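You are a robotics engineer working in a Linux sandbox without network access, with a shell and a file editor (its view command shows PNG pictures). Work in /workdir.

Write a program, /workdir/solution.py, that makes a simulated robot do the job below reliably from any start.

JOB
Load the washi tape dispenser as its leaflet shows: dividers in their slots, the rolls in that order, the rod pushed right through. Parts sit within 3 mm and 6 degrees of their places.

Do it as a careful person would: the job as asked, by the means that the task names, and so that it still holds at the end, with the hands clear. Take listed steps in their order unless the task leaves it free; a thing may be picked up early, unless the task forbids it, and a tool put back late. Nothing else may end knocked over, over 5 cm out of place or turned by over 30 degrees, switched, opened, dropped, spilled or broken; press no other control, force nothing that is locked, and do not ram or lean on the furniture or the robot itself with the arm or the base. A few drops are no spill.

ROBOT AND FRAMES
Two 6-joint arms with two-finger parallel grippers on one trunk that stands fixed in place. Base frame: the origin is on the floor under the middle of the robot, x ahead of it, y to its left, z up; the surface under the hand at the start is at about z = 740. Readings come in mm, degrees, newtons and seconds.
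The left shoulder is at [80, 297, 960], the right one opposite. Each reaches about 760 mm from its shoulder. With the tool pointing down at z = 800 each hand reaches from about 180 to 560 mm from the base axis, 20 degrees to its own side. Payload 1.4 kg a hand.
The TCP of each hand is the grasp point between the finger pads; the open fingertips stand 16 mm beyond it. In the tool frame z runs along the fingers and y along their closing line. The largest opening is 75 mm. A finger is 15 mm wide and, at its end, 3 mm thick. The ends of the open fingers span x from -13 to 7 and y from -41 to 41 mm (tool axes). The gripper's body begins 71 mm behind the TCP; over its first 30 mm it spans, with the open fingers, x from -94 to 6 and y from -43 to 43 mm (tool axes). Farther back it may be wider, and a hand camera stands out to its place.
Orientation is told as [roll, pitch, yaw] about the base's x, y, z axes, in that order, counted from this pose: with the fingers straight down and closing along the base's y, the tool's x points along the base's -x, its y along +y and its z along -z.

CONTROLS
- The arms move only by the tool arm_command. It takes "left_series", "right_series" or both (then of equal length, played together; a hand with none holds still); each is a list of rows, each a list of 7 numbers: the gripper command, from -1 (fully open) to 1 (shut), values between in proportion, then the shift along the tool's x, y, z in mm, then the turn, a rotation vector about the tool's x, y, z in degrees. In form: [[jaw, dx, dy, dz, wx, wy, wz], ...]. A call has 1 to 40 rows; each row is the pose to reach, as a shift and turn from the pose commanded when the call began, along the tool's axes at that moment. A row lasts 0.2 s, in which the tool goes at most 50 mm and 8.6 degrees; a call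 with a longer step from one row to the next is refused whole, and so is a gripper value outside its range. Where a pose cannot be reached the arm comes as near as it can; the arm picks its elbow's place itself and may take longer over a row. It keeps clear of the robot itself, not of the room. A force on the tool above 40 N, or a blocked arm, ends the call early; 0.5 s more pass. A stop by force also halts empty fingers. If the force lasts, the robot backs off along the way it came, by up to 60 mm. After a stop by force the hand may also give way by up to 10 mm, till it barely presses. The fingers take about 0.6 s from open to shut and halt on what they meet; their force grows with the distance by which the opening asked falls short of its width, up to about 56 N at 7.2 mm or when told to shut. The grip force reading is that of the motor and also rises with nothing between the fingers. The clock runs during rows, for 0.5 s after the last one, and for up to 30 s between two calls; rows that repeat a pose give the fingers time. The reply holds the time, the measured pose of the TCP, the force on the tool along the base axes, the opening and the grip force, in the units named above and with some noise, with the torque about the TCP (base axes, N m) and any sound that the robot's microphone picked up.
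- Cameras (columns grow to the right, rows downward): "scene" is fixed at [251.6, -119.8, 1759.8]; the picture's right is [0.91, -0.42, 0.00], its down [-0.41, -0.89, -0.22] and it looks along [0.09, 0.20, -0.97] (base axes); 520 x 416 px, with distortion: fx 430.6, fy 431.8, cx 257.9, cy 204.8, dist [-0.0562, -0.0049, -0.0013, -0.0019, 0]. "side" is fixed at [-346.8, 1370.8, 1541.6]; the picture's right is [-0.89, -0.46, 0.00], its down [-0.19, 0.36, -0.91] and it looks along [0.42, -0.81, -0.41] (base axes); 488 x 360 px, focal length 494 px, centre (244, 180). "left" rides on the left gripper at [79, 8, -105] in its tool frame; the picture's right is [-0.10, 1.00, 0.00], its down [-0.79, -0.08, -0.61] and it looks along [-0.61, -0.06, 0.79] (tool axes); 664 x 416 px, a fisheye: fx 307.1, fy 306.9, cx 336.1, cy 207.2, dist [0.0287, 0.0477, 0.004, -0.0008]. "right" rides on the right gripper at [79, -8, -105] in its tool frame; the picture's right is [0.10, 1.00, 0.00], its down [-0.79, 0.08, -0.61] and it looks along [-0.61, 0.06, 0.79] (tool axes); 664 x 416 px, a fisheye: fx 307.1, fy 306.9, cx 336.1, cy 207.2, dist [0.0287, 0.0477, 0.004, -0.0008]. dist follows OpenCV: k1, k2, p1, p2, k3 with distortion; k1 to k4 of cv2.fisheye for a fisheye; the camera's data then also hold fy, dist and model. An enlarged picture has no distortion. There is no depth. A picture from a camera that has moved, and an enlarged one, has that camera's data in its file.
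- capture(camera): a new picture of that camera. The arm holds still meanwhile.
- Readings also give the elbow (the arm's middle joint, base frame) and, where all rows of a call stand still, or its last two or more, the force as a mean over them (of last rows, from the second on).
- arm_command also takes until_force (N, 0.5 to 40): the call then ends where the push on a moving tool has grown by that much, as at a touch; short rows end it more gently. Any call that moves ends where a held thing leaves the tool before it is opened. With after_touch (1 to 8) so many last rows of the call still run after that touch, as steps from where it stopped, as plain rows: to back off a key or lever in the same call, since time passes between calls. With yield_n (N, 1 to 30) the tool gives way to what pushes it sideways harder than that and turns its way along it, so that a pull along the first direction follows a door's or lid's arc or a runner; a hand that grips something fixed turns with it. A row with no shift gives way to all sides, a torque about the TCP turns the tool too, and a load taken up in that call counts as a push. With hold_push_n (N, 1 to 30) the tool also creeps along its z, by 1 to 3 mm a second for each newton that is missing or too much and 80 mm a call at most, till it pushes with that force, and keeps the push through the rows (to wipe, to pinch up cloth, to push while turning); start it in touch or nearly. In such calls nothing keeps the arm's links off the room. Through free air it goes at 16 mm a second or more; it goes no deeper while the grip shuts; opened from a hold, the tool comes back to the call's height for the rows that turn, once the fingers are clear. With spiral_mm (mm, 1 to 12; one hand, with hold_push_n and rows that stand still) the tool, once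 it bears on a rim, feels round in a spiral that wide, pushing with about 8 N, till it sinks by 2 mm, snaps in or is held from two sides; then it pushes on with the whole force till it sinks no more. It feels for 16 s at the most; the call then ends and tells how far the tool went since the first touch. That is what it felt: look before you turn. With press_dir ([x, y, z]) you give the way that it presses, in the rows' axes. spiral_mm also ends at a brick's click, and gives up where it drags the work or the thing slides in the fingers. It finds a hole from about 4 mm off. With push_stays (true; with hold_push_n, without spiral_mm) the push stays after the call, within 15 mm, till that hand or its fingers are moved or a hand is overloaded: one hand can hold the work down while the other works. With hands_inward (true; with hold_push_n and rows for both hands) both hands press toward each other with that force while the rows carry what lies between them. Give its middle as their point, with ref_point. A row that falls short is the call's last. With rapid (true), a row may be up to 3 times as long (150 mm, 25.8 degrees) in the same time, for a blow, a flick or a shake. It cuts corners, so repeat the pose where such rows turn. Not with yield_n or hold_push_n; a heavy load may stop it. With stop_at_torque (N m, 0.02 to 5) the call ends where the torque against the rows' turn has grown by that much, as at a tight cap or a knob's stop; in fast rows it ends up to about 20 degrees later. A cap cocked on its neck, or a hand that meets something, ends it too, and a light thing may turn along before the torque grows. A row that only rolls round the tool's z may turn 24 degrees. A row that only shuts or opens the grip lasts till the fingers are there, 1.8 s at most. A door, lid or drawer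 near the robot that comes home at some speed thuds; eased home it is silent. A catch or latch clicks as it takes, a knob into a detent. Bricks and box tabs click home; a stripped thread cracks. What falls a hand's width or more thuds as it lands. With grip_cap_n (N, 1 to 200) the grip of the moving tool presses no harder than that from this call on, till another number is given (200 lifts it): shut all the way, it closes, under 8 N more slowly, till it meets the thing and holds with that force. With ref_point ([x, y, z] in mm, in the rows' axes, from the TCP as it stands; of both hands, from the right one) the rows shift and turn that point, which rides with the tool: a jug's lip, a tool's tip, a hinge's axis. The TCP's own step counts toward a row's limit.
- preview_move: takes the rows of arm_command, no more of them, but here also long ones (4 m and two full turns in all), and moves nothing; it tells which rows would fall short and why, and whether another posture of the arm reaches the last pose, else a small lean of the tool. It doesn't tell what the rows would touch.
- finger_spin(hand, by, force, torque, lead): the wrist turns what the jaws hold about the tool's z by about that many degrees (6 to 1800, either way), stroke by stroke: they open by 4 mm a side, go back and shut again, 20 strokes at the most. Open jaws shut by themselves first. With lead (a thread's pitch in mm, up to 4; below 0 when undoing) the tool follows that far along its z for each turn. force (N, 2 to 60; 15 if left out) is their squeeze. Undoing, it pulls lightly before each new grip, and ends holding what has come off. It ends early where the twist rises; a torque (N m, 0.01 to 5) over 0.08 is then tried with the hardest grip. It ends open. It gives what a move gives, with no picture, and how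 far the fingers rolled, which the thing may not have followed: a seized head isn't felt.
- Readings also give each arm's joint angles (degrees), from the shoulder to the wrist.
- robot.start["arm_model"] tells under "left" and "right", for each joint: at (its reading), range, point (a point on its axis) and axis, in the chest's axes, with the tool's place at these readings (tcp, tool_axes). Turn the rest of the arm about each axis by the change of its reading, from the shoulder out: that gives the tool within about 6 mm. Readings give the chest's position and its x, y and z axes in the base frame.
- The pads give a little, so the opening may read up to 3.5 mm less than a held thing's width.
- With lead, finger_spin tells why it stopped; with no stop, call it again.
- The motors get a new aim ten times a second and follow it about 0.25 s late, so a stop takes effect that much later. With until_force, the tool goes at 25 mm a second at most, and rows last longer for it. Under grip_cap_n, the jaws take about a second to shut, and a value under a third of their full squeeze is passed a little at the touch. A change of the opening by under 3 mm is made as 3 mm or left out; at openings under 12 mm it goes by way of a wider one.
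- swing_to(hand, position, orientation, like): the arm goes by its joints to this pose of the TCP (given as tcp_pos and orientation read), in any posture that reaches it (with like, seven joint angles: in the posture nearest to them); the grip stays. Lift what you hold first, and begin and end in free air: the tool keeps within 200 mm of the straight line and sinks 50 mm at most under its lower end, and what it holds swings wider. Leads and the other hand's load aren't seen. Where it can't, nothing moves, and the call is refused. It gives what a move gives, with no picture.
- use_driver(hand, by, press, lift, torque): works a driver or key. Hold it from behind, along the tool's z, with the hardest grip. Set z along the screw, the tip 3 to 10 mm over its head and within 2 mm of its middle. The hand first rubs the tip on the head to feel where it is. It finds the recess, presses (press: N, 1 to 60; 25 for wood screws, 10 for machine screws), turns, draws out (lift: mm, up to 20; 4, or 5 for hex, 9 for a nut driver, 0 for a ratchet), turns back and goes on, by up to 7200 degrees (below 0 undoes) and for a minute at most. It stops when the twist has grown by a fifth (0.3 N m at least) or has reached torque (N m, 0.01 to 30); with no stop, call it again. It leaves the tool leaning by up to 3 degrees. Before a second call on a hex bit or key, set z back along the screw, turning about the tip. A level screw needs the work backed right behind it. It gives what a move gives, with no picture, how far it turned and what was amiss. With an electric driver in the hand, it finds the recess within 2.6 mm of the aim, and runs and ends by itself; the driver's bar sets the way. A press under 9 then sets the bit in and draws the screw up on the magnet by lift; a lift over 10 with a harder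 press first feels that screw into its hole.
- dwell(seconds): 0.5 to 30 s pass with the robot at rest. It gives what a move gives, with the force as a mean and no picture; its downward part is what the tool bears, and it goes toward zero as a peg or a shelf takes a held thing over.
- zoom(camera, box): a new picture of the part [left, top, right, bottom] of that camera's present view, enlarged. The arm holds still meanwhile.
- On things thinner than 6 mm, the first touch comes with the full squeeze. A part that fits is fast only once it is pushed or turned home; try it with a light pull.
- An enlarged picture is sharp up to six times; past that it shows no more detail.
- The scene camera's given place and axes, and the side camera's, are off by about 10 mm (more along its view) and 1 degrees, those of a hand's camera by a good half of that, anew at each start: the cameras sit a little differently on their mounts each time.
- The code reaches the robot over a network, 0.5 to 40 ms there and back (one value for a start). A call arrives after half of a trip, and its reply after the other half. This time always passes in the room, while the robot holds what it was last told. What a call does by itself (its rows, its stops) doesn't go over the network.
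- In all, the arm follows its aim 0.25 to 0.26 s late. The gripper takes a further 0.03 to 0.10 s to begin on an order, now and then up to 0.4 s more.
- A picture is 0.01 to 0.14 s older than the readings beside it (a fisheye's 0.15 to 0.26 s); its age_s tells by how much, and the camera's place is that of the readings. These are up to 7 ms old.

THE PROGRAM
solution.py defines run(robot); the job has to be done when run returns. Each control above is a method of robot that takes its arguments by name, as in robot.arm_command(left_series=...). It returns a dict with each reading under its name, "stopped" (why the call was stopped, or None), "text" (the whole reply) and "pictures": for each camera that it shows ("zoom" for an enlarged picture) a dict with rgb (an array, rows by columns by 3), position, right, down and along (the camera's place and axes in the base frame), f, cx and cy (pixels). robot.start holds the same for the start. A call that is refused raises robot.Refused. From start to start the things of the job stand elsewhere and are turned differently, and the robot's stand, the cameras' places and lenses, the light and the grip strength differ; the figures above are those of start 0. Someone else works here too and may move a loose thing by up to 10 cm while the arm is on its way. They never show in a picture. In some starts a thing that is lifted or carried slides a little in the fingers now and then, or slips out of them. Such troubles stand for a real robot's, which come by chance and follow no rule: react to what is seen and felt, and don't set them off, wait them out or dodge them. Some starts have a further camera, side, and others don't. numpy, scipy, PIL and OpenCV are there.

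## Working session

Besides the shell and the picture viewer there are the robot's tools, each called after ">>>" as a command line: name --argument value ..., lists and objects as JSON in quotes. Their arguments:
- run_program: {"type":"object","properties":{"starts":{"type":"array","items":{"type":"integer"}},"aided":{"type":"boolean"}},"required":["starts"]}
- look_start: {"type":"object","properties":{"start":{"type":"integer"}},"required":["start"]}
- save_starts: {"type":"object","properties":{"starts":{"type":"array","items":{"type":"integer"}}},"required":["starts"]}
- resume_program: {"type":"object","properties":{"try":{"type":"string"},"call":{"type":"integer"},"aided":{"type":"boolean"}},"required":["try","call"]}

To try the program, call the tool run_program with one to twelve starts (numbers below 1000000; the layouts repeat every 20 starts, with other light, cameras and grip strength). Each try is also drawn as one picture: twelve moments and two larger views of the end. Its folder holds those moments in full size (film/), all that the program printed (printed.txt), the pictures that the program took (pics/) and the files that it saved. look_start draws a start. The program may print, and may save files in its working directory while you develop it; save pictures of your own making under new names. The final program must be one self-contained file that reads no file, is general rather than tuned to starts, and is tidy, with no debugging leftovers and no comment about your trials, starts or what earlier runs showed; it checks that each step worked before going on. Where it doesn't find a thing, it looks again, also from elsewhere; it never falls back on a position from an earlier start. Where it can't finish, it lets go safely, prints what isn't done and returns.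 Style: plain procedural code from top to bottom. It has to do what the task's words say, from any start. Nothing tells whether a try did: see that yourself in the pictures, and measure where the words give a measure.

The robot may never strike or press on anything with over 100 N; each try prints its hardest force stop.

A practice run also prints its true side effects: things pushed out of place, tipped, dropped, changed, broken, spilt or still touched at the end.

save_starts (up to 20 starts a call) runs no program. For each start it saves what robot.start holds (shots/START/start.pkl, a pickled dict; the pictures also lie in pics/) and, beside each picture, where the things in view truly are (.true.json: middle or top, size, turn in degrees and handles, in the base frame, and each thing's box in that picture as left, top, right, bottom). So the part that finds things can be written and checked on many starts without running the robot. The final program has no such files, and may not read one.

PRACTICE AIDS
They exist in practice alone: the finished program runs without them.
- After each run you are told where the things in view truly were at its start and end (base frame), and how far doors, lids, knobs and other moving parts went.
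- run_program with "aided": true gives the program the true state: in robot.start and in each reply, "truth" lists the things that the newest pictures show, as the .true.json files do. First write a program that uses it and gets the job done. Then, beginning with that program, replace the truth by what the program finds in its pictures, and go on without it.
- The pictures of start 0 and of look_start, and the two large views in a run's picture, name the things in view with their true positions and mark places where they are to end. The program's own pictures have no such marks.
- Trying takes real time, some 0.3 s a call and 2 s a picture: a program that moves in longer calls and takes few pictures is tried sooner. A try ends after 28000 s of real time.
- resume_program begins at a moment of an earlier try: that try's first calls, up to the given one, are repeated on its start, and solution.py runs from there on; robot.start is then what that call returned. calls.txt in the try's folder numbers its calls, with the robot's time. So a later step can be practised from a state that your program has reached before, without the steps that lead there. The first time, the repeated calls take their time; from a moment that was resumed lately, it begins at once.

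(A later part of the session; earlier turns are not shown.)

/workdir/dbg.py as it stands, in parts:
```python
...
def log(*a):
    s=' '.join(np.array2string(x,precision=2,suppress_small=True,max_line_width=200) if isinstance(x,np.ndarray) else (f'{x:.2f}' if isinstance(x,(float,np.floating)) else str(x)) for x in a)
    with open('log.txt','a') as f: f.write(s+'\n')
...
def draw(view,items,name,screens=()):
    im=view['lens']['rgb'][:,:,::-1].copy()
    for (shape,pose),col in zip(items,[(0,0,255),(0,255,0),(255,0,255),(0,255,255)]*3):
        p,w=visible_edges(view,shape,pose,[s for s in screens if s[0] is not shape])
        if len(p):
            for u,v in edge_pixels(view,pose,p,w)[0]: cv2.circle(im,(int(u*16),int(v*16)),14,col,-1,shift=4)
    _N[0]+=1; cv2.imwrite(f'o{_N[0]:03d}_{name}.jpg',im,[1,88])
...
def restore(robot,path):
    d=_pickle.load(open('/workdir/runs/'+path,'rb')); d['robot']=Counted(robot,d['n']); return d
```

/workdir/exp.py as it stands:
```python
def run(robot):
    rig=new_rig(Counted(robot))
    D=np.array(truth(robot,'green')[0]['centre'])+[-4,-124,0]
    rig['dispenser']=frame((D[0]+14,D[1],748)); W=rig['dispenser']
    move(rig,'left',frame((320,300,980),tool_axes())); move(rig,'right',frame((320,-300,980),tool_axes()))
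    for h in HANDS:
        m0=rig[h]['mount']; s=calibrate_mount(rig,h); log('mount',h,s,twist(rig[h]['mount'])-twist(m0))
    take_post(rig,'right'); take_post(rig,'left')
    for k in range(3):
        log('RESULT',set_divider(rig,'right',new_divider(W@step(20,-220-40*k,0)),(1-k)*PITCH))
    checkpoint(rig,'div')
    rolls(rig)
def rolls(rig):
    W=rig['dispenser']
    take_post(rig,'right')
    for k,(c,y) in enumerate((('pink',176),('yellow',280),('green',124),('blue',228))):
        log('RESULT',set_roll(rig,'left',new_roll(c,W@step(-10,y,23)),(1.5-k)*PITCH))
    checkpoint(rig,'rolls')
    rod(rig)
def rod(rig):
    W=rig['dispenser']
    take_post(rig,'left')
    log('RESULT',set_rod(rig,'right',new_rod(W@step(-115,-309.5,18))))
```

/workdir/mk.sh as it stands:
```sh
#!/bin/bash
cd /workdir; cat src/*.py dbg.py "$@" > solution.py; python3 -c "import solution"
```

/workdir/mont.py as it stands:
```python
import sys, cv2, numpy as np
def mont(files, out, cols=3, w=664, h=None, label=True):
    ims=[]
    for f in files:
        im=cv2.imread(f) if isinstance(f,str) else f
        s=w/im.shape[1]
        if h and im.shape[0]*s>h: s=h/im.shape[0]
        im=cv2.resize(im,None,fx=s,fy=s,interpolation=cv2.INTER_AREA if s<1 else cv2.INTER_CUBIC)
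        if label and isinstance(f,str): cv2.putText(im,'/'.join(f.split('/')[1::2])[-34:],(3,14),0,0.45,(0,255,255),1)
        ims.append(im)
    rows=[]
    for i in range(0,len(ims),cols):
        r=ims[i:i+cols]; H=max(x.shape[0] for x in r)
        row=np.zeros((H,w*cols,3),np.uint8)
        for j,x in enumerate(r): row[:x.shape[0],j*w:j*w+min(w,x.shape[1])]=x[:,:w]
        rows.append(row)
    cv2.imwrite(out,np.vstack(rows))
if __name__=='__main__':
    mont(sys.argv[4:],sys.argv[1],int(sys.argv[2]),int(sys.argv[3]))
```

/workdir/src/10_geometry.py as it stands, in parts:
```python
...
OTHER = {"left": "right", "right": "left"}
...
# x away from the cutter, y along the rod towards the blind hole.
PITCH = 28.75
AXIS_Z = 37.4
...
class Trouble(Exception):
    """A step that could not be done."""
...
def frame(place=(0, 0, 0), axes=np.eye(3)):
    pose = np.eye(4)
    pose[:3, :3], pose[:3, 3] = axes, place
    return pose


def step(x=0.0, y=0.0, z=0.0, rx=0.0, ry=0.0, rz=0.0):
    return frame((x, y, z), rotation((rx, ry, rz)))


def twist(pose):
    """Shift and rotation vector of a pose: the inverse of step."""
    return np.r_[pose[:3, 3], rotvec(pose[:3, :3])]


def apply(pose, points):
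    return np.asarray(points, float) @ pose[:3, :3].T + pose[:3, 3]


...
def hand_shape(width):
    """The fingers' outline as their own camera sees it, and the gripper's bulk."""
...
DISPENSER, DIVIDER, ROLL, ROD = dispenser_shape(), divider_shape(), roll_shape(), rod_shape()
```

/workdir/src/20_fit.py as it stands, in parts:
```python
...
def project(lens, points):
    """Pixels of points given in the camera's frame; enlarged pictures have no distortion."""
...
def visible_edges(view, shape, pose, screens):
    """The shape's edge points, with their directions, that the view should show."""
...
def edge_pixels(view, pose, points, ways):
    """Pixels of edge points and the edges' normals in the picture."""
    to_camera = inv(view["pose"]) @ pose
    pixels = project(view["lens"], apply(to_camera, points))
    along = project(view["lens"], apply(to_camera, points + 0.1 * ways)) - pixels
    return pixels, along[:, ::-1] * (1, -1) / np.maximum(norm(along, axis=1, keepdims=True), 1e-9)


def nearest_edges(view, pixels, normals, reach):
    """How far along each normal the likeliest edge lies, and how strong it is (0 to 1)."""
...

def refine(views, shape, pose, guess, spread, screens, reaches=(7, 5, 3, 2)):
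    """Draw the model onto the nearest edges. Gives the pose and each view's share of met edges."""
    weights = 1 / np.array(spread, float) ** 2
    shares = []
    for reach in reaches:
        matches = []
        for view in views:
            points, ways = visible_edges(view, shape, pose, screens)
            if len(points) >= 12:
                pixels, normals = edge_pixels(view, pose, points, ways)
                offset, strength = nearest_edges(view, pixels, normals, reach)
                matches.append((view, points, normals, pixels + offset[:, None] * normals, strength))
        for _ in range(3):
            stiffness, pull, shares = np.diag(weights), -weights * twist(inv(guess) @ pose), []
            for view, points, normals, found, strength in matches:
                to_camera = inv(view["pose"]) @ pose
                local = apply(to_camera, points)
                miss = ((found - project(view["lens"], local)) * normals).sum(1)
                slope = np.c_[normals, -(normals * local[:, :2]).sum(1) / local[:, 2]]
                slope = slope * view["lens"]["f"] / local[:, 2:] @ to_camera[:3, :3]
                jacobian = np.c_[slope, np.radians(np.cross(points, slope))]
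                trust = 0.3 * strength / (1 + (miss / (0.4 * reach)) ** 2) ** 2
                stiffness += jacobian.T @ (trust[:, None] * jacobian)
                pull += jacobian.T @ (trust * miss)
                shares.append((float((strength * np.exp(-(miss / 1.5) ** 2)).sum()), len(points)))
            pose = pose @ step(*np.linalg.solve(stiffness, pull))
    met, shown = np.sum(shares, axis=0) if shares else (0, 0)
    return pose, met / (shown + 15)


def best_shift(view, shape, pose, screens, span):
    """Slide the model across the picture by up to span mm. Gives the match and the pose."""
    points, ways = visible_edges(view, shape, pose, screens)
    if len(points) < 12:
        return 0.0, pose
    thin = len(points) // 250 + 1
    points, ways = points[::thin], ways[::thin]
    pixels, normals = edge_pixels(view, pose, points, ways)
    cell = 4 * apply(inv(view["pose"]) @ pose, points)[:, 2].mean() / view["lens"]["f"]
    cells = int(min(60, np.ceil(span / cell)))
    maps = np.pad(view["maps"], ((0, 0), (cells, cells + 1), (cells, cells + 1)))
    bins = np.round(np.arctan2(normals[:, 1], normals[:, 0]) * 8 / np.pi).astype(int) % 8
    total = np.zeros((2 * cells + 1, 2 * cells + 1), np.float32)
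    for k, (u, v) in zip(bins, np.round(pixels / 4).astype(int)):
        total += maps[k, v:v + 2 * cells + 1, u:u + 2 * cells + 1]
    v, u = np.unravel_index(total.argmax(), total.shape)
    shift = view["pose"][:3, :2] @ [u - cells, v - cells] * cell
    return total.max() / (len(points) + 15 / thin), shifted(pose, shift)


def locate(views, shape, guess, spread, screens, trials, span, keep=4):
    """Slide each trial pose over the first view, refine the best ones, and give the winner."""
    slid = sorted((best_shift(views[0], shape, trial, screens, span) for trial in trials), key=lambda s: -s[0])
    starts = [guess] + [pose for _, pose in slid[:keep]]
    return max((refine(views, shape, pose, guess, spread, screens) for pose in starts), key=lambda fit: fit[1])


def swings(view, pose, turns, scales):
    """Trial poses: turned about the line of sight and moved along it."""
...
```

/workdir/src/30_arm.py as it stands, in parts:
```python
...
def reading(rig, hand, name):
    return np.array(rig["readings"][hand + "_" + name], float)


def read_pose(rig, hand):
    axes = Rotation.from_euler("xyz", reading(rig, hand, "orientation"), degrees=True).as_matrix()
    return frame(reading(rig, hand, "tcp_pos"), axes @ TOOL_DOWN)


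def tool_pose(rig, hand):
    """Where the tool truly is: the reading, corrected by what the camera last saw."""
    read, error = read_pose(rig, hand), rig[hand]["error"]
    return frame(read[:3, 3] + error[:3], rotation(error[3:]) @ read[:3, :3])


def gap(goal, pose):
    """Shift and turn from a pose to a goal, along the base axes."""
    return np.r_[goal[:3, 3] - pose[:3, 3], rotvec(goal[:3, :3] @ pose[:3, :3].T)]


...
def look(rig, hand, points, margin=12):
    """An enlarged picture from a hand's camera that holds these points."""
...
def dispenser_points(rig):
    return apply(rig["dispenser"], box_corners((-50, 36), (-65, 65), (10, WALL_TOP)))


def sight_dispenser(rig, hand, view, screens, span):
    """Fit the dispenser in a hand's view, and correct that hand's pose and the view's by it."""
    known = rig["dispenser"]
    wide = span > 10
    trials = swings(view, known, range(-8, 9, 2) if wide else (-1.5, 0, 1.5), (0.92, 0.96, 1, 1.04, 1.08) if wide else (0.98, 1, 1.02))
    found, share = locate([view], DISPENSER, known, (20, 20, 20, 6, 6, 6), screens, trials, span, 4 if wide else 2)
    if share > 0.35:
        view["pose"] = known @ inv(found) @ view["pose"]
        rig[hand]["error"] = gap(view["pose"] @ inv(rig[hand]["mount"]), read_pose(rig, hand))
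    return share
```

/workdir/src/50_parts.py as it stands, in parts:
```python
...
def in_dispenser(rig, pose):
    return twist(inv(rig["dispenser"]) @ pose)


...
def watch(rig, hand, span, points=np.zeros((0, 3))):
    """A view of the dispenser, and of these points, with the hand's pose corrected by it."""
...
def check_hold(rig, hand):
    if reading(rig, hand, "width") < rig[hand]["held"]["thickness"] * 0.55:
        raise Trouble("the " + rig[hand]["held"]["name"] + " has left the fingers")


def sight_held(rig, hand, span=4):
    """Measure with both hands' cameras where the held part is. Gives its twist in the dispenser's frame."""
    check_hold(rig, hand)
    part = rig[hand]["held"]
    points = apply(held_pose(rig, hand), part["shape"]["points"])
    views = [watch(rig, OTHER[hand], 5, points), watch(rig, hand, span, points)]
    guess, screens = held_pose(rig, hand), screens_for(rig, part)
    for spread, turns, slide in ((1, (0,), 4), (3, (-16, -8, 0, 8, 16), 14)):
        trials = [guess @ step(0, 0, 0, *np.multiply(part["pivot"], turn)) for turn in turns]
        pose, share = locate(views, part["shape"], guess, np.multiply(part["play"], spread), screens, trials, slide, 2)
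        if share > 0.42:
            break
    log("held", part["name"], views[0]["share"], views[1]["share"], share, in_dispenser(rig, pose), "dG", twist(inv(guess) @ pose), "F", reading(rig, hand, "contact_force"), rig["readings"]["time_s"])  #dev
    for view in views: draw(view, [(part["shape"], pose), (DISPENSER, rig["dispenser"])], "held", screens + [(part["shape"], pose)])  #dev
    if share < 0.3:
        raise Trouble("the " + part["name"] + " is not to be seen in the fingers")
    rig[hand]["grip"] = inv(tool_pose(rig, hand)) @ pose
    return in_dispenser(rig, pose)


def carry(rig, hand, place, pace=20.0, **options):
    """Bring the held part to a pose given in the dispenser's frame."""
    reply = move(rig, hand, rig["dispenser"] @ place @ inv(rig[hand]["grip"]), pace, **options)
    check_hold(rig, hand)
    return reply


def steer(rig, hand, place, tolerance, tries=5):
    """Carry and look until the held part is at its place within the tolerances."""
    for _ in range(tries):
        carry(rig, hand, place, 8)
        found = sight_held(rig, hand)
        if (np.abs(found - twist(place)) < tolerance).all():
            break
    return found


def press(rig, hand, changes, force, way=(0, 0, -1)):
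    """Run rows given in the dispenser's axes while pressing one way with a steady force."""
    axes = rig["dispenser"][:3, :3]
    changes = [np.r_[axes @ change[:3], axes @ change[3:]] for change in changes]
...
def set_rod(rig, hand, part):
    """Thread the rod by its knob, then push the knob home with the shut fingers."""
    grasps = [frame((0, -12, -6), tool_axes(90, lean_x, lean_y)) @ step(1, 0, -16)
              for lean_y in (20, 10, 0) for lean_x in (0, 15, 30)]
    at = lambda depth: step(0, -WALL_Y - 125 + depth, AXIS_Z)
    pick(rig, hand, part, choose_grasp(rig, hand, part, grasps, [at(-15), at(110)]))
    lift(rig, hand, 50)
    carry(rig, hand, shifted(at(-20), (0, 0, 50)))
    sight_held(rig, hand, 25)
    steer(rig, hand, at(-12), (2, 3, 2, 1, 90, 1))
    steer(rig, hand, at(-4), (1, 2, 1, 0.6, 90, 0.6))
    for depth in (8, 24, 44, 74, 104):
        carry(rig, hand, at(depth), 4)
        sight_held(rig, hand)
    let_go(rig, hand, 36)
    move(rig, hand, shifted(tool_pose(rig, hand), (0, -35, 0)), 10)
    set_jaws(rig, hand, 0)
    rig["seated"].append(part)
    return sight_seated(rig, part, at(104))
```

```bash
cd /workdir; ./lg 1 | cut -c1-150
```

```text
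/workdir/runs/010_start1
mount left 0.73 [-2.05 3.88 -5.89 0.65 0.33 -0.2]
mount right 0.82 [-0.59 1.61 8.04 0.53 0.73 0.13]
rooms [22.25 25.82 29.03 31.98 34.7 13.13]
loose divider 0.70 [2.18 0.67 0.62 0.04 -0.25 -0.27]
loose divider 0.74 [-0.8 -1.09 1.43 0.11 -0.39 -0.14]
loose divider 0.79 [-2.37 0.37 -0.34 0.1 1.33 0.01]
 miss [0.59 -0.09 -0.68] [-0.22 -1.63 -0.12]
closed 3.6 49.6 19.80
held divider 0.65 0.72 0.67 [-3.48 32.36 68.77 0.2 0.99 0.23] dG [1.8 -0.08 -0.43 -0.21 -0.88 -0.19] F [-1.5 -2.6 -1.1] 25.90
held divider 0.63 0.70 0.68 [-2.59 29.73 59.33 -0.05 4.21 0.35] dG [0.09 -0.08 -0.16 -0.36 -0.15 0.22] F [-2.2 -1.7 -0.3] 27.80
held divider 0.62 0.67 0.64 [-3.04 27.57 31.21 -0.27 5.65 -0.28] dG [0.02 0.02 -0.51 0.13 0.08 -0.15] F [-0.4 0.6 0.6] 29.90
held divider 0.61 0.68 0.62 [-1.05 28.46 16.03 0.05 5.17 -0.11] dG [0.06 -0.1 0.02 -0.19 -0.09 0.14] F [-3.6 -3.2 5.2] 36.50
held divider 0.62 0.68 0.63 [-0.93 28.47 15.15 -0.15 4.93 0.22] dG [0.2 0.02 -0.45 -0.05 -0.16 -0.04] F [-4.9 -4.2 3.1] 41.60
held divider 0.61 0.68 0.64 [-0.2 28.5 8.33 0.19 0.99 0.07] dG [0.13 -0.01 0.04 -0.01 -0.06 -0.04] F [-3.2 -3.2 5.5] 45.90
seated divider 0.75 [-0.22 28.42 7.74 -0.67 0.13 -0.11]
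RESULT [-0.22 -0.33 -0.26 -0.67 0.13 -0.11]
rooms [27.61 30.69 33.66 36.43 35.7 19.97]
loose divider 0.76 [-8.43 6.63 -3.23 0.96 1.24 0.17]
loose divider 0.74 [0.61 -0.03 -0.53 -0.1 -0.17 0.08]
loose divider 0.76 [-1.13 -1.58 -0.38 -0.01 1.3 -0.12]
 miss [-0.29 1.77 0.55] [-0.03 -1.4 0.23]
loose divider 0.76 [-0.46 -0.97 0.58 0.04 0.19 -0.08]
 miss [1.84 1.58 -0.02] [0.22 -0.49 -0.04]
loose divider 0.79 [0.42 -0.26 0.1 -0.03 0.59 -0.03]
 miss [-1.3 0.21 -0.39] [0.07 -0.38 -0.18]
closed 3.6 50.2 61.50
held divider 0.66 0.67 0.66 [5.94 -0.36 76.09 0.73 -1.4 -0.16] dG [2.85 -0.03 -0.79 0.15 -1.11 -0.21] F [-2.3 -2.3 -0.1] 67.50
held divider 0.65 0.66 0.70 [-2.91 0.66 59.23 -0.6 4.88 -0.23] dG [-0.05 -0.03 0.3 -0.15 -0.22 0.08] F [-2.7 -1.2 1.6] 69.50
held divider 0.62 0.64 0.64 [-3.84 -1.04 31.76 0.05 5.32 0.06] dG [-0.03 -0.02 -0.73 -0.1 0.05 0.05] F [0.4 1.1 0.4] 71.60
held divider 0.64 0.64 0.64 [-0.06 -0.59 31.91 -0.02 4.99 -0.23] dG [1.25 0.05 1.47 0.14 -0.09 -0.12] F [4.7 4.2 -1.] 73.20
held divider 0.64 0.63 0.63 [-2.2 -0.83 32.53 -0.01 5.04 -0.19] dG [-1.2 -0.04 0.37 -0. 0.01 0.05] F [1.9 1.6 -1.] 74.60
held divider 0.63 0.64 0.66 [-2.43 2.33 28.13 0.18 4.49 0.16] dG [0. -0.17 -1.85 -0.26 0.03 -0.13] F [-3.7 -4.7 3.2] 81.30
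held divider 0.64 0.64 0.65 [-4.43 0.46 27.73 -0.1 5.36 0.02] dG [-0. 0.04 -0.05 0.05 0.03 0.06] F [1.5 2.3 0.2] 82.80
held divider 0.64 0.64 0.64 [-3.47 -0.67 30.98 -0.17 5.44 0.07] dG [-0.01 0.09 -0.09 0.05 -0.05 0.12] F [-0.7 0.2 -0.9] 84.20
held divider 0.63 0.64 0.65 [-1.02 -0.45 14.71 0.31 4.84 -0.05] dG [0.11 -0.16 -0.03 -0.05 0.04 -0.29] F [-3.1 -2.4 3.] 91.70
held divider 0.64 0.65 0.65 [-1. -0.49 14.42 0.01 4.66 0.04] dG [0.48 -0.03 0.02 -0.11 -0.83 -0.02] F [-3.8 -2.4 3.7] 96.80
held divider 0.62 0.64 0.63 [-0.6 -0.68 7.99 -0.32 0.36 -0.43] dG [0.18 -0.24 -0.11 -0.16 0.01 -0.24] F [1.5 3.6 5.6] 101.10
seated divider 0.71 [-0.42 -0.41 7.94 -0.31 0.08 0.01]
RESULT [-0.42 -0.41 -0.06 -0.31 0.08 0.01]
rooms [31.46 34.49 37.35 39.38 34.35 24.64]
loose divider 0.77 [-8.41 7.27 -2.87 1.44 0.62 0.26]
loose divider 0.79 [-0.12 0.52 -1.24 -0.16 0.55 -0.02]
loose divider 0.78 [-0.89 -1.24 -0.39 -0.08 1.4 0.05]
 miss [-0.28 1.11 -0.23] [0.23 -1.16 0.23]
closed 3.6 49.8 114.80
held divider 0.68 0.67 0.68 [0.56 -27.41 76.89 0.42 -0.42 0.6] dG [1.87 -0.05 -0.97 0.15 -0.13 0.29] F [-2.4 -1.6 -1.] 121.00
held divider 0.64 0.62 0.70 [-1.85 -28.38 58.92 0.23 4.49 -0.06] dG [-0.05 -0.08 -0.13 -0.09 -0.02 -0.02] F [-0.1 -0.5 0.4] 123.00
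held divider 0.63 0.62 0.64 [-4.29 -30.03 31.06 -0.47 5.39 -0.08] dG [0.11 -0.05 -0.33 -0.03 -0.06 -0.06] F [1.2 0.3 0.1] 125.00
held divider 0.63 0.62 0.67 [-2.38 -28.36 30.54 -0.1 5.02 -0.08] dG [0.03 0.04 -0.03 0.03 -0.03 0.01] F [1.6 2.6 -0.1] 126.50
held divider 0.63 0.64 0.62 [-0.92 -29.17 14.39 0.08 4.83 -0.32] dG [0.07 -0.17 -0.34 -0.09 0.19 -0.23] F [-3.9 -3.9 4.8] 133.20
held divider 0.61 0.64 0.64 [-0.85 -29.17 14.11 -0.27 4.61 -0.06] dG [0.52 -0.03 0.08 -0.18 -0.86 0.08] F [-4.9 -2.2 4.2] 138.20
held divider 0.61 0.64 0.57 [-0.46 -28.79 8.03 0. 0.88 0.02] dG [-0.06 -0.04 0.05 -0.05 0.32 0.] F [-3.3 -3.3 4.9] 142.50
seated divider 0.70 [-0.14 -28.71 7.75 -0.1 0.08 0.13]
RESULT [-0.14 0.04 -0.25 -0.1 0.08 0.13]
checkpoint div 128
rooms [38.23 41.19 39.18 33.95 28.96 31.76]
loose pink roll 0.65 [-1.1 -0.97 -0.09 -0.1 0. -0.06]
loose pink roll 0.67 [0.15 -0.54 -0.41 -0.04 -0. 0.02]
loose pink roll 0.64 [0.39 0.69 -0.26 -0.18 -0. -0.1]
 miss [-0.6 -0.15 -1.02] [0.2 0.04 0.21]
closed 19.7 20.2 160.90
held pink roll 0.71 0.72 0.73 [-2.49 43.01 96.23 -0.15 -0.08 -0.02] dG [-0.38 0.22 0.61 0.28 0. 0.44] F [-1.8 1.8 -0.4] 165.70
held pink roll 0.68 0.68 0.71 [0.01 43.08 83.84 0.57 0.25 0.33] dG [0.3 0.01 0.18 -0.01 -0. 0.08] F [0.2 -0.7 0.6] 167.70
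held pink roll 0.66 0.65 0.73 [0.18 42.95 69.72 0.54 -0.26 -0.13] dG [-0.07 -0.02 -0.37 0.28 -0. -0.25] F [0.1 0.4 1.] 169.80
held pink roll 0.65 0.64 0.71 [0.52 42.91 54.45 -0.98 0.03 -0.26] dG [0.01 -0.27 -0.03 -0.67 0. -0.28] F [0.4 -0.8 0.8] 171.50
held pink roll 0.64 0.62 0.70 [0.88 44.19 48.11 -0.93 0.31 -0.62] dG [0.23 -0.35 -0.19 -0.64 -0. -0.49] F [0.2 -0.5 1.2] 173.00
seated pink roll 0.79 [0.71 44.46 37.09 -0.16 0. -0.35]
RESULT [0.71 1.34 0.09 -0.16 0. -0.35]
rooms [35.21 38.24 33.94 28.44 23.29 28.5]
loose yellow roll 0.70 [-0.89 1.02 -2.52 0.12 0. 0.2]
loose yellow roll 0.69 [-0.09 -0.59 0.33 -0.17 0. -0.16]
loose yellow roll 0.68 [-0.09 0.53 -0.72 0.05 0. 0.05]
 miss [-0.07 -0.85 0.09] [-0.22 -0.04 0.04]
closed 19.7 20.2 186.30
held yellow roll 0.69 0.67 0.68 [-0.96 12.17 100.05 -0.71 -0.31 -1.67] dG [0.05 -0.07 1.18 -0.37 0. -1.18] F [-1.8 2.1 -0.9] 192.50
held yellow roll 0.68 0.64 0.70 [0. 13.82 85.02 0.1 0.17 -0.59] dG [-0.16 -0.06 0.08 0.02 0. -0.31] F [0.7 -0.8 0.] 194.70
held yellow roll 0.66 0.66 0.69 [-0.5 13.98 69.44 -0.41 0.17 0.29] dG [0.18 -0.02 -0.29 -0.19 -0. 0.31] F [0. -0.8 0.4] 196.80
held yellow roll 0.67 0.63 0.64 [0.09 15.31 52.29 -0.02 0.04 0.56] dG [0.13 0.25 -0.15 0.14 -0. 0.17] F [0.2 -0.5 1.1] 198.70
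held yellow roll 0.67 0.53 0.62 [1.24 15.65 48.81 0.47 -0.61 0.3] dG [0.47 -0.11 0.28 0.23 0. -0.04] F [0.2 -0.8 1.7] 200.10
seated yellow roll 0.82 [0.76 16.28 37.13 0.21 -0. 0.51]
RESULT [0.76 1.91 0.13 0.21 -0. 0.51]
rooms [31.73 34.86 37.78 40.31 35.54 24.62]
loose green roll 0.66 [-0.34 1.28 -1.62 0.11 0. 0.42]
loose green roll 0.62 [-0.65 -1.04 -0.01 -0.31 0. -0.48]
loose green roll 0.65 [0.38 0.47 -0.22 0.14 0. 0.1]
 miss [0.94 -0.11 0.79] [-0.11 0.07 -0.]
closed 19.7 18.3 213.40
held green roll 0.67 0.63 0.72 [1.08 -16.41 97.85 -1.98 -0.42 -0.2] dG [0.72 -0.25 0.79 -1.26 0. -0.24] F [-1.7 1.8 -0.8] 218.40
held green roll 0.65 0.63 0.72 [0.92 -13.37 85.16 -0.03 0. 0.3] dG [0.01 -0.12 0.07 -0.25 -0. -0.06] F [-0.7 0.4 -0.4] 220.40
held green roll 0.64 0.62 0.71 [-0.11 -14.04 84.25 0.01 -0.04 -0.05] dG [-0.04 0.02 0.05 0.01 0. 0.08] F [1.2 -0.3 0.5] 221.80
held green roll 0.68 0.63 0.67 [0.52 -14.81 70.35 -0.25 0.1 -0.13] dG [-0.06 -0.11 -0.26 -0.17 -0. -0.08] F [0. 0.1 1.6] 223.90
held green roll 0.64 0.63 0.67 [0.43 -14.12 52.21 0.43 0.08 0.49] dG [0.38 0.28 -0.21 0.39 -0. 0.68] F [-0.3 -1.2 0.5] 225.80
held green roll 0.64 0.64 0.69 [-0.28 -13.93 47.64 0.39 0.14 -0.11] dG [-0.04 -0.25 -0.08 0.07 0. -0.52] F [0. 0.7 0.8] 227.20
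seated green roll 0.70 [0.27 -12.84 37.49 0.66 0. -0.41]
RESULT [0.27 1.53 0.49 0.66 0. -0.41]
rooms [27.55 30.87 33.9 29.98 24.78 19.67]
loose blue roll 0.70 [-0.33 -0.21 -3.41 -0.11 -0. 0.1]
loose blue roll 0.67 [-0.14 -0.24 0.48 -0.06 0. -0.17]
loose blue roll 0.70 [0.41 -0.07 -0. 0.07 0. 0.03]
 miss [-0.21 -1.1 0.14] [-0.09 -0.24 0.12]
closed 19.7 20. 240.60
held blue roll 0.64 0.62 0.75 [-0.8 -44.42 98.46 1.35 -0.11 -0.28] dG [0.22 0.66 0.83 1.19 -0. 0.07] F [1.1 -0.3 0.8] 246.80
held blue roll 0.68 0.65 0.60 [-1.57 -42.67 82.93 0.23 -0.39 -0.12] dG [-0.62 0.08 -0.84 0.43 -0. 0.06] F [-3.2 3.1 0.] 248.80
held blue roll 0.64 0.63 0.69 [0.59 -42.47 70.97 -0.03 0.21 0.2] dG [0.53 -0.03 0.56 -0.06 0. 0.08] F [0.4 -0.3 1.4] 250.90
held blue roll 0.64 0.63 0.69 [0.76 -42.82 52.86 -0.67 0.28 0.13] dG [0.04 -0.17 0.02 -0.73 0. -0.13] F [0.4 0.5 0.8] 252.80
held blue roll 0.63 0.62 0.63 [1.2 -42.42 47.06 0.48 0.25 0.23] dG [-0.04 0.09 0.37 0.4 0. 0.01] F [-0.7 2.8 0.4] 254.30
seated blue roll 0.69 [0.58 -42.71 37.35 0.03 -0. -0.05]
RESULT [0.58 0.42 0.35 0.03 -0. -0.05]
checkpoint rolls 253
rooms [23.23 21.52 6.28 30.89 20.74 4.9 27.2 21.84 6.86]
loose rod 0.76 [-4.8 2.38 3.85 0.26 0. 0.35]
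loose rod 0.75 [-0.18 -1.35 0.01 0.08 0. 0.11]
loose rod 0.74 [0.19 -0.01 -0.34 -0.05 0. 0.04]
 miss [-0.49 1.46 -0.11] [0.37 -0.22 0.2]
closed 22.5 49.9 270.50
held rod 0.70 0.64 0.40 [0.87 -210.45 84.12 0.55 -0.07 -0.7] dG [4.92 2.36 -1.59 0.09 0. 0.72] F [-1.5 -0.2 -1.3] 275.50
held rod 0.68 0.60 0.76 [0.5 -198.81 37.41 0.15 0.55 0.17] dG [-4.91 -0.09 0.86 0.18 -0. -0.81] F [2.4 0.8 -0.7] 278.40
held rod 0.68 0.62 0.73 [-1.32 -199.37 36.4 0.07 0.08 0.27] dG [-0.1 0.41 -0.37 -0.15 -0. -0.05] F [2.7 0.3 -1.9] 279.90
held rod 0.69 0.63 0.77 [0.98 -194.78 38.63 -0.2 -0.35 -0.2] dG [0.21 -2.04 1.64 -0.21 -0. 0.07] F [0.1 0.1 0.1] 281.50
held rod 0.68 0.66 0.74 [0.51 -193.82 37.94 -0.28 0.04 -0.01] dG [-0.05 0.25 -0.25 -0.21 0. 0.02] F [-0.2 0.3 0.5] 283.00
held rod 0.68 0.66 0.55 [-0.53 -190.39 35.48 0.02 0.03 -0.24] dG [-0.67 1.63 -4.1 0.61 -0. -0.15] F [-0.9 -1.4 0.2] 284.90
held rod 0.69 0.48 0.42 [-2.19 -189.48 35.69 0.71 -0.01 -0.91] dG [3.63 -0.43 1.4 5.01 0. 1.78] F [-1.3 -7.4 0.7] 287.60
held rod 0.68 0.39 0.39 [-7.02 -181.82 42.67 1. 0.15 -2.04] dG [2.69 -6.09 10.56 3.03 -0. 1.15] F [-1. -12.2 1.9] 291.30
held rod 0.41 0.40 0.34 [-1.27 -141.36 48.81 -2.88 -0.02 -0.38] dG [2.24 -2.37 8.36 -2.06 0. -0.26] F [2.8 -10.1 1.4] 297.30
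```

```bash
cd /workdir; ls runs/010_start1/o*.jpg | tail -22 | xargs -n1 basename | tr '\n' ' '; f=$(ls runs/010_start1/o*held.jpg | tail -12 | head -8); python3 mont.py v/a.png 4 480 $f
```

```text
o128_loose.jpg o129_loose.jpg o130_loose.jpg o131_held.jpg o132_held.jpg o133_held.jpg o134_held.jpg o135_held.jpg o136_held.jpg o137_held.jpg o138_held.jpg o139_held.jpg o140_held.jpg o141_held.jpg o142_held.jpg o143_held.jpg o144_held.jpg o145_held.jpg o146_held.jpg o147_held.jpg o148_held.jpg o149_nodisp.jpg 
```

View /workdir/v/a.png

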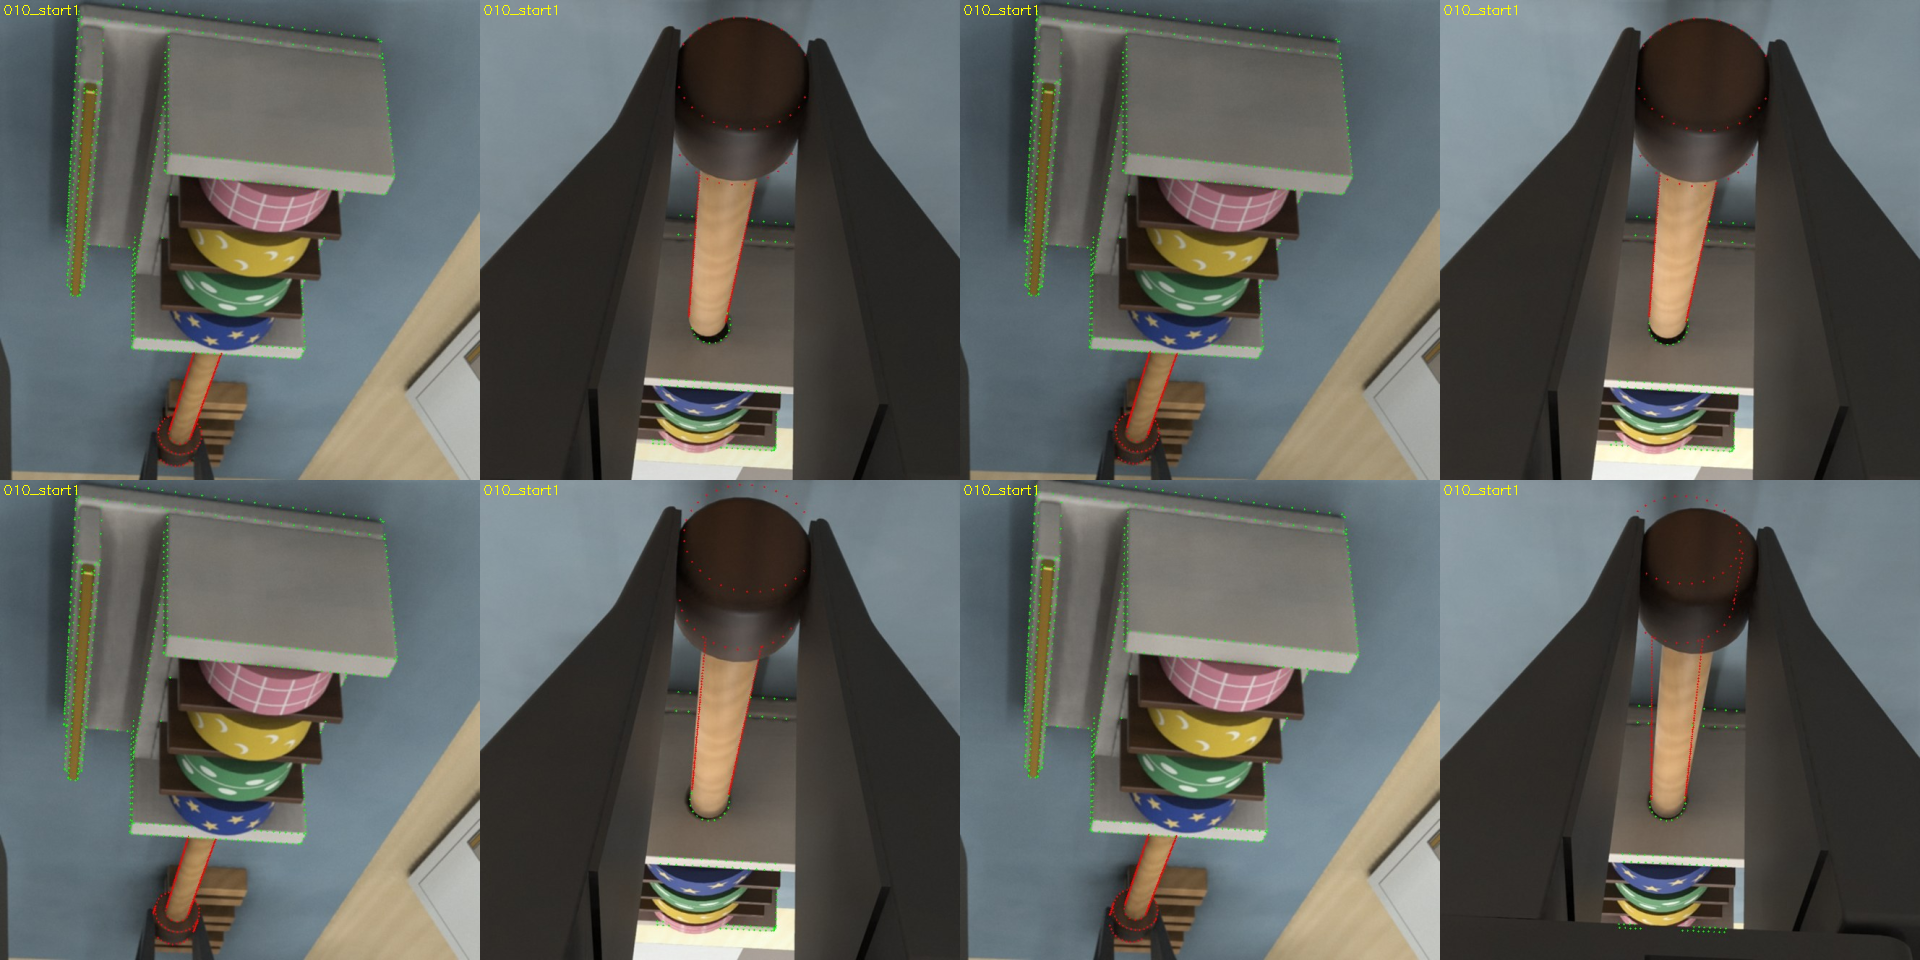

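```bash
cd /workdir; python3 - <<'E'
import cv2,glob,numpy as np
fs=sorted(glob.glob('runs/010_start1/o*held.jpg'))[-12:]
ims=[]
for f in fs[1:12:2]:
    im=cv2.imread(f); print(f)
    ims.append(cv2.resize(im[330:560,200:430],None,fx=2.2,fy=2.2,interpolation=cv2.INTER_CUBIC))
cv2.imwrite('v/a.png',np.vstack([np.hstack(ims[:3]),np.hstack(ims[3:])]))
E
```

```text
runs/010_start1/o138_held.jpg
runs/010_start1/o140_held.jpg
runs/010_start1/o142_held.jpg
runs/010_start1/o144_held.jpg
runs/010_start1/o146_held.jpg
runs/010_start1/o148_held.jpg
```

View /workdir/v/a.png

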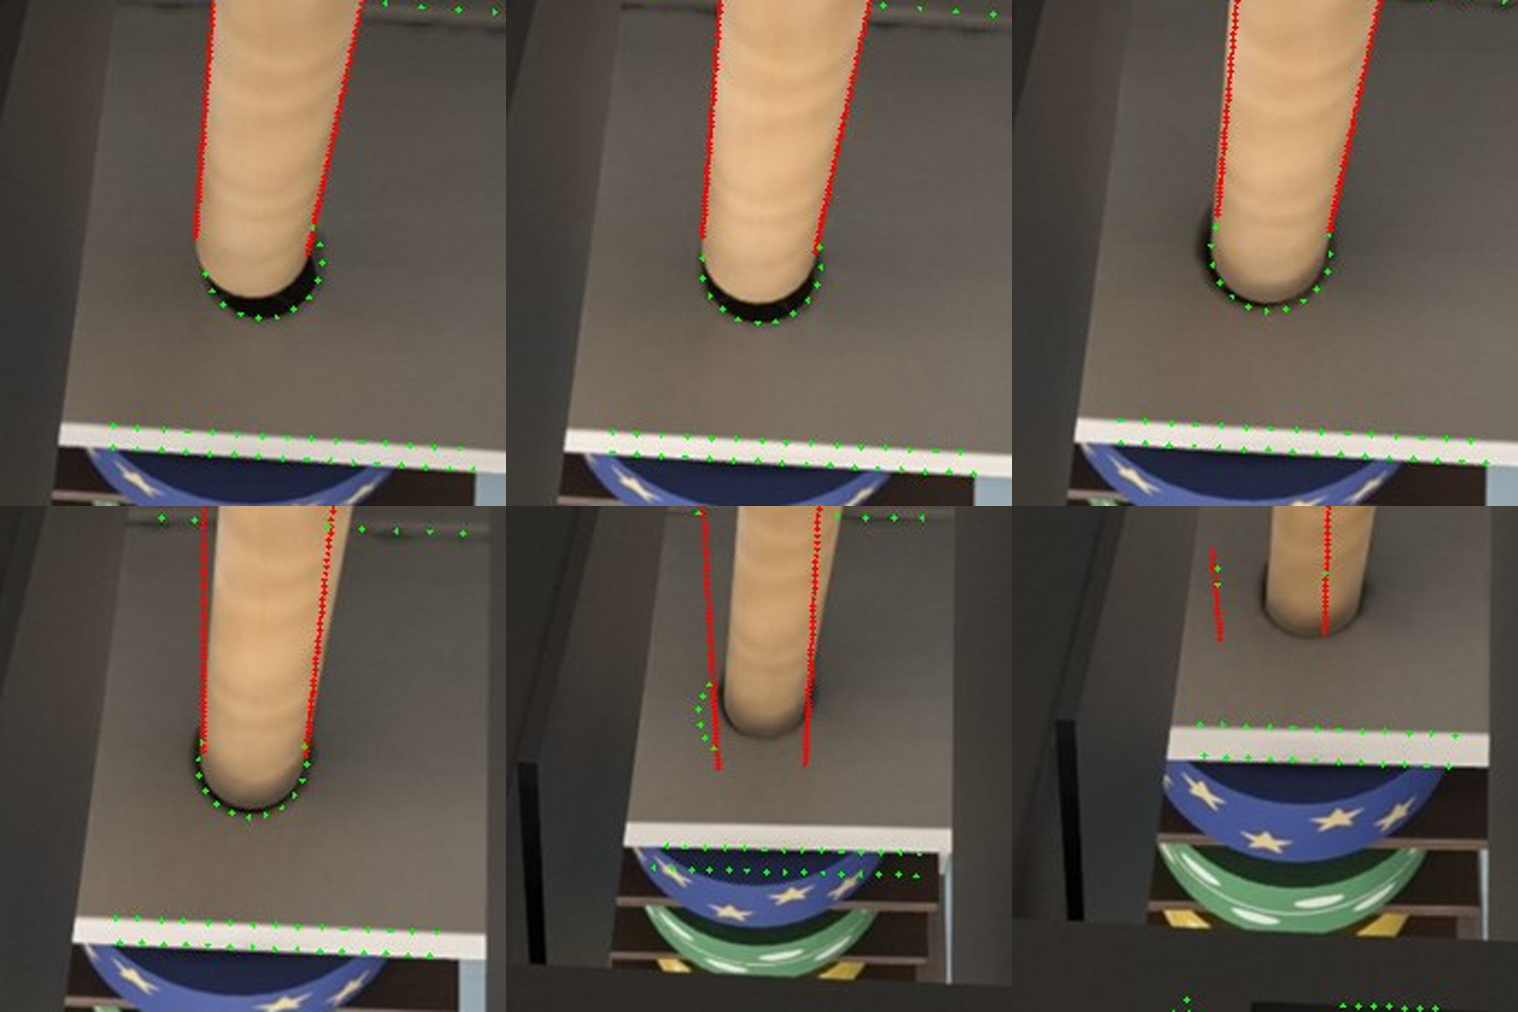

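```bash
cd /workdir; sed -i 's/^PITCH = 28.75/PITCH = 28.65/' src/10_geometry.py; python3 - <<'E'
s=open('src/20_fit.py').read()
i=s.index("def refine("); j=s.index("def best_shift(")
s=s[:i]+'''def relative_poses(sightings):
    return [inv(view["pose"]) @ pose for view, _, pose, _ in sightings]


def adjust(scene, state, spread, reaches=(7, 5, 3, 2)):
    """Draw models onto the nearest edges in the pictures.

    scene(state) lists the sightings as (view, shape, pose, screens). The state is
    expected within spread of zero. Gives it, and each sighting's met and shown edges.
    """
    weights = 1 / np.array(spread, float) ** 2
    here = relative_poses(scene(state))
    nudged = [relative_poses(scene(state + nudge)) for nudge in 0.01 * np.eye(len(state))]
    follows = [np.transpose([twist(inv(pose) @ moved[k]) / 0.01 for moved in nudged]) for k, pose in enumerate(here)]
    counts = np.zeros((len(here), 2))
    for reach in reaches:
        matches = {}
        for k, (view, shape, pose, screens) in enumerate(scene(state)):
            points, ways = visible_edges(view, shape, pose, screens)
            if len(points) >= 12:
                pixels, normals = edge_pixels(view, pose, points, ways)
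                offset, strength = nearest_edges(view, pixels, normals, reach)
                matches[k] = (view["lens"], points, normals, pixels + offset[:, None] * normals, strength)
        for _ in range(3):
            stiffness, pull, counts = np.diag(weights), -weights * state, np.zeros_like(counts)
            to_camera = relative_poses(scene(state))
            for k, (lens, points, normals, found, strength) in matches.items():
                local = apply(to_camera[k], points)
                miss = ((found - project(lens, local)) * normals).sum(1)
                slope = np.c_[normals, -(normals * local[:, :2]).sum(1) / local[:, 2]]
                slope = slope * lens["f"] / local[:, 2:] @ to_camera[k][:3, :3]
                jacobian = np.c_[slope, np.radians(np.cross(points, slope))] @ follows[k]
                trust = 0.3 * strength / (1 + (miss / (0.4 * reach)) ** 2) ** 2
                stiffness += jacobian.T @ (trust[:, None] * jacobian)
                pull += jacobian.T @ (trust * miss)
                counts[k] = (strength * np.exp(-(miss / 1.5) ** 2)).sum(), len(points)
            state = state + np.linalg.solve(stiffness, pull)
    return state, counts


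def share_of(counts):
    met, shown = np.sum(counts, axis=0)
    return met / (shown + 15)


def refine(views, shape, pose, guess, spread, screens):
    """Fit one model, starting at a pose. Gives its pose and the share of its edges that are met."""
    state, counts = adjust(lambda state: [(view, shape, guess @ step(*state), screens) for view in views],
                           twist(inv(guess) @ pose), spread)
    return guess @ step(*state), share_of(counts)


'''+s[j:]
open('src/20_fit.py','w').write(s)

s=open('src/50_parts.py').read()
i=s.index("def sight_held("); j=s.index("def carry(")
s=s[:i]+'''def sight_held(rig, hand, span=4):
    """Fit the hand and its load to both hands' pictures. Gives the load's twist in the dispenser's frame."""
    check_hold(rig, hand)
    part, tool, grip = rig[hand]["held"], tool_pose(rig, hand), rig[hand]["grip"]
    shape, dispenser = part["shape"], rig["dispenser"]
    points = apply(tool @ grip, shape["points"])
    side = watch(rig, OTHER[hand], 5, points)
    own = look(rig, hand, np.vstack([dispenser_points(rig), points]), 25 if span > 10 else 5)
    fingers = hand_shape(float(reading(rig, hand, "width")))
    seated = [(other["shape"], other["pose"]) for other in rig["seated"] if other is not part]

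    def scene(state):
        moved = tool @ step(*state[:6])
        pose, view = moved @ grip @ step(*state[6:]), dict(own, pose=moved @ rig[hand]["mount"])
        screens = seated + [(fingers, moved)]
        return [(view, DISPENSER, dispenser, screens + [(shape, pose)]),
                (view, shape, pose, screens + [(DISPENSER, dispenser)]),
                (side, shape, pose, screens + [(DISPENSER, dispenser)])]

    def best_fit(starts, slack):
        spread = np.r_[[span / 2] * 3, [span / 5] * 3, np.multiply(part["play"], slack)]
        return max((adjust(scene, start, spread) for start in starts), key=lambda fit: sum(share_of([c]) for c in fit[1]))

    sightings = scene(np.zeros(12))
    by_own = dispenser @ inv(find_dispenser(own, dispenser, sightings[0][3], span)[0]) @ tool
    by_side = best_shift(*sightings[2], span)[1] @ inv(grip)
    state, counts = best_fit([np.r_[twist(inv(tool) @ start), np.zeros(6)] for start in (tool, by_own, by_side)], 1)
    if min(share_of([count]) for count in counts[1:]) < 0.42:
        starts = [state]
        for start in (tool, by_own):
            sightings = scene(np.r_[twist(inv(tool) @ start), np.zeros(6)])
            guess = start @ grip
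            trials = [guess @ step(0, 0, 0, *np.multiply(part["pivot"], turn)) for turn in range(-24, 25, 6)]
            pose, _ = locate([side, sightings[1][0]], shape, guess, np.multiply(part["play"], 4), sightings[1][3], trials, 15, 3)
            starts.append(np.r_[twist(inv(tool) @ start), twist(inv(guess) @ pose)])
        state, counts = best_fit(starts, 4)
    found = tool @ step(*state[:6]) @ grip @ step(*state[6:])
    log("held", part["name"], side["share"], np.array([share_of([c]) for c in counts]), in_dispenser(rig, found), "dT", state[:6].round(1), "dG", state[6:].round(1), "F", reading(rig, hand, "contact_force"), rig["readings"]["time_s"])  #dev
    for k in (1, 2): draw(scene(state)[k][0], [(shape, found), (DISPENSER, dispenser)], "held", scene(state)[k][3] + [(shape, found)])  #dev
    if share_of(counts[1:]) < 0.3:
        raise Trouble("the " + part["name"] + " is not to be seen in the fingers")
    rig[hand]["error"] = gap(tool @ step(*state[:6]), read_pose(rig, hand))
    rig[hand]["grip"] = grip @ step(*state[6:])
    return in_dispenser(rig, found)


'''+s[j:]
s=s.replace('''    for depth in (8, 24, 44, 74, 104):
        carry(rig, hand, at(depth), 4)
        sight_held(rig, hand)
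''','''    for depth in (8, 24, 44, 64, 84, 104):
        carry(rig, hand, at(depth), 4)
        found = sight_held(rig, hand)
        if found[1] < at(depth - 8)[1, 3]:
            return None
''')
open('src/50_parts.py','w').write(s)

s=open('src/30_arm.py').read()
i=s.index("def sight_dispenser(")
s=s[:i]+'''def find_dispenser(view, guess, screens, span):
    wide = span > 10
    trials = swings(view, guess, range(-8, 9, 2) if wide else (-1.5, 0, 1.5), np.arange(-2, 3) * (0.04 if wide else 0.01) + 1)
    return locate([view], DISPENSER, guess, (20, 20, 20, 6, 6, 6), screens, trials, span, 4 if wide else 2)


def sight_dispenser(rig, hand, view, screens, span):
    """Fit the dispenser in a hand's view, and correct that hand's pose and the view's by it."""
    known = rig["dispenser"]
    found, share = find_dispenser(view, known, screens, span)
    if share > 0.35:
        log("   moved", hand, twist(inv(known) @ found).round(1)) if norm(found[:3, 3] - known[:3, 3]) > 1.5 else 0  #dev
        view["pose"] = known @ inv(found) @ view["pose"]
        rig[hand]["error"] = gap(view["pose"] @ inv(rig[hand]["mount"]), read_pose(rig, hand))
    return share
'''
open('src/30_arm.py','w').write(s)
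E
cat > exp2.py <<'E'
def run(robot):
    rig=restore(robot,'010_start1/cp_rolls.pkl')
    for p in rig['seated']: p['shape']=DIVIDER if p['name']=='divider' else ROLL
    rod(rig)
E
./mk.sh exp.py exp2.py
```

```text
(no output)
```

>>> resume_program --try "010_start1" --call 253 --aided true

```text
start 1: the program ran to its end; ended at 284 s after 28 calls; force stops 0; side effects: tape rod is still touched; picture: runs/011_start1/film.png
truly, at the start (base frame, mm): wooden divider middle [434.0, -204.0, 772.0], turned -90.0 degrees; wooden divider middle [434.0, -244.0, 772.0], turned -90.0 degrees; wooden divider middle [434.0, -284.0, 772.0], turned -90.0 degrees; pink washi roll middle [404.0, 192.0, 771.0], turned 0.0 degrees; yellow washi roll middle [404.0, 296.0, 771.0], turned 0.0 degrees; green washi roll middle [404.0, 140.0, 771.0], turned 0.0 degrees; blue washi roll middle [404.0, 244.0, 771.0], turned 0.0 degrees; knobbed rod middle [299.0, -241.0, 766.0], turned 1.0 degrees; tape dispenser middle [400.0, 16.0, 776.0], turned -90.0 degrees; tape project board middle [384.0, -4.0, 753.0], turned -90.0 degrees; dispenser leaflet middle [663.0, 2.0, 873.0], turned -93.0 degrees
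truly, at the end (base frame, mm): wooden divider middle [415.0, 45.0, 780.0], turned -90.0 degrees; wooden divider middle [415.0, 16.0, 780.0], turned -90.0 degrees; wooden divider middle [415.0, -12.0, 780.0], turned -90.0 degrees; pink washi roll middle [416.0, 62.0, 785.0], turned -7.0 degrees; yellow washi roll middle [416.0, 33.0, 785.0], turned 0.0 degrees; green washi roll middle [415.0, 3.0, 785.0], turned -180.0 degrees; blue washi roll middle [416.0, -26.0, 785.0], turned 0.0 degrees; knobbed rod middle [414.0, -117.0, 784.0], turned 156.0 degrees; tape project board middle [384.0, -4.0, 753.0], turned -90.0 degrees; tape dispenser middle [401.0, 16.0, 776.0], turned -90.0 degrees; dispenser leaflet middle [663.0, 2.0, 873.0], turned -93.0 degrees; painting cloth middle [611.0, 507.0, 760.0], its own corners [[593.0, 504.0, 741.0], [552.0, 426.0, 747.0], [656.0, 477.0, 741.0], [706.0, 613.0, 758.0]], 29% lying open
```

```bash
cd /workdir; ./lg 1 | cut -c1-200
```

```text
/workdir/runs/011_start1
 moved left [0.8 2.3 -4.1 0.5 -0.1 -0.]
rooms [23.23 21.52 6.28 30.89 20.74 4.9 27.2 21.84 6.86]
loose rod 0.76 [-4.62 2.52 3.61 0.46 0. 0.37]
loose rod 0.75 [-0.54 -0.19 -0.17 -0.18 0. 0.09]
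loose rod 0.72 [0.22 0.82 -0.29 0.05 -0. 0.16]
 miss [-0.67 0.24 0.16] [0.15 -0.12 -0.]
closed 22.5 50.2 269.80
held rod 0.71 [0.69 0.73 0.67] [1.03 -210.73 85.19 0.91 0.06 -0.34] dT [0.5 -1.8 3.2 -0.2 -0.3 0.5] dG [0.1 -0.1 0. 0.3 -0. -0.4] F [-2.3 0.1 -0.3] 274.80
held rod 0.69 [0.62 0.78 0.72] [0.25 -200.06 37.2 0.32 0.22 -0.15] dT [-0.4 -0. -0.3 -0.1 -0.1 0.] dG [-0. -0. 0. -0.1 -0. -0.] F [0. 0.3 0.5] 277.90
held rod 0.69 [0.61 0.79 0.74] [-0.9 -193.19 36.69 -0.16 0.22 -0.09] dT [0.1 0.1 0.2 0. -0. 0.] dG [-0. -0. 0. 0.1 -0. 0.] F [-0.9 -0.1 0.4] 279.60
held rod 0.71 [0.64 0.8 0.75] [-0.31 -185.78 37.58 -0.3 0.3 -0.1] dT [0.4 0.2 0.3 -0. 0.1 0.1] dG [-0. -0.2 0.2 0.4 -0. 0.1] F [1.9 -1.1 1.2] 281.60
held rod 0.70 [0.44 0.81 0.74] [-1.86 -182.6 36.63 -0.54 0.06 -1.13] dT [-0.8 0.4 1.2 0.1 0.3 0.5] dG [0. -0.9 1.5 4.4 -0. 0.2] F [-1.4 -7. 0.1] 284.00
RESULT None
```

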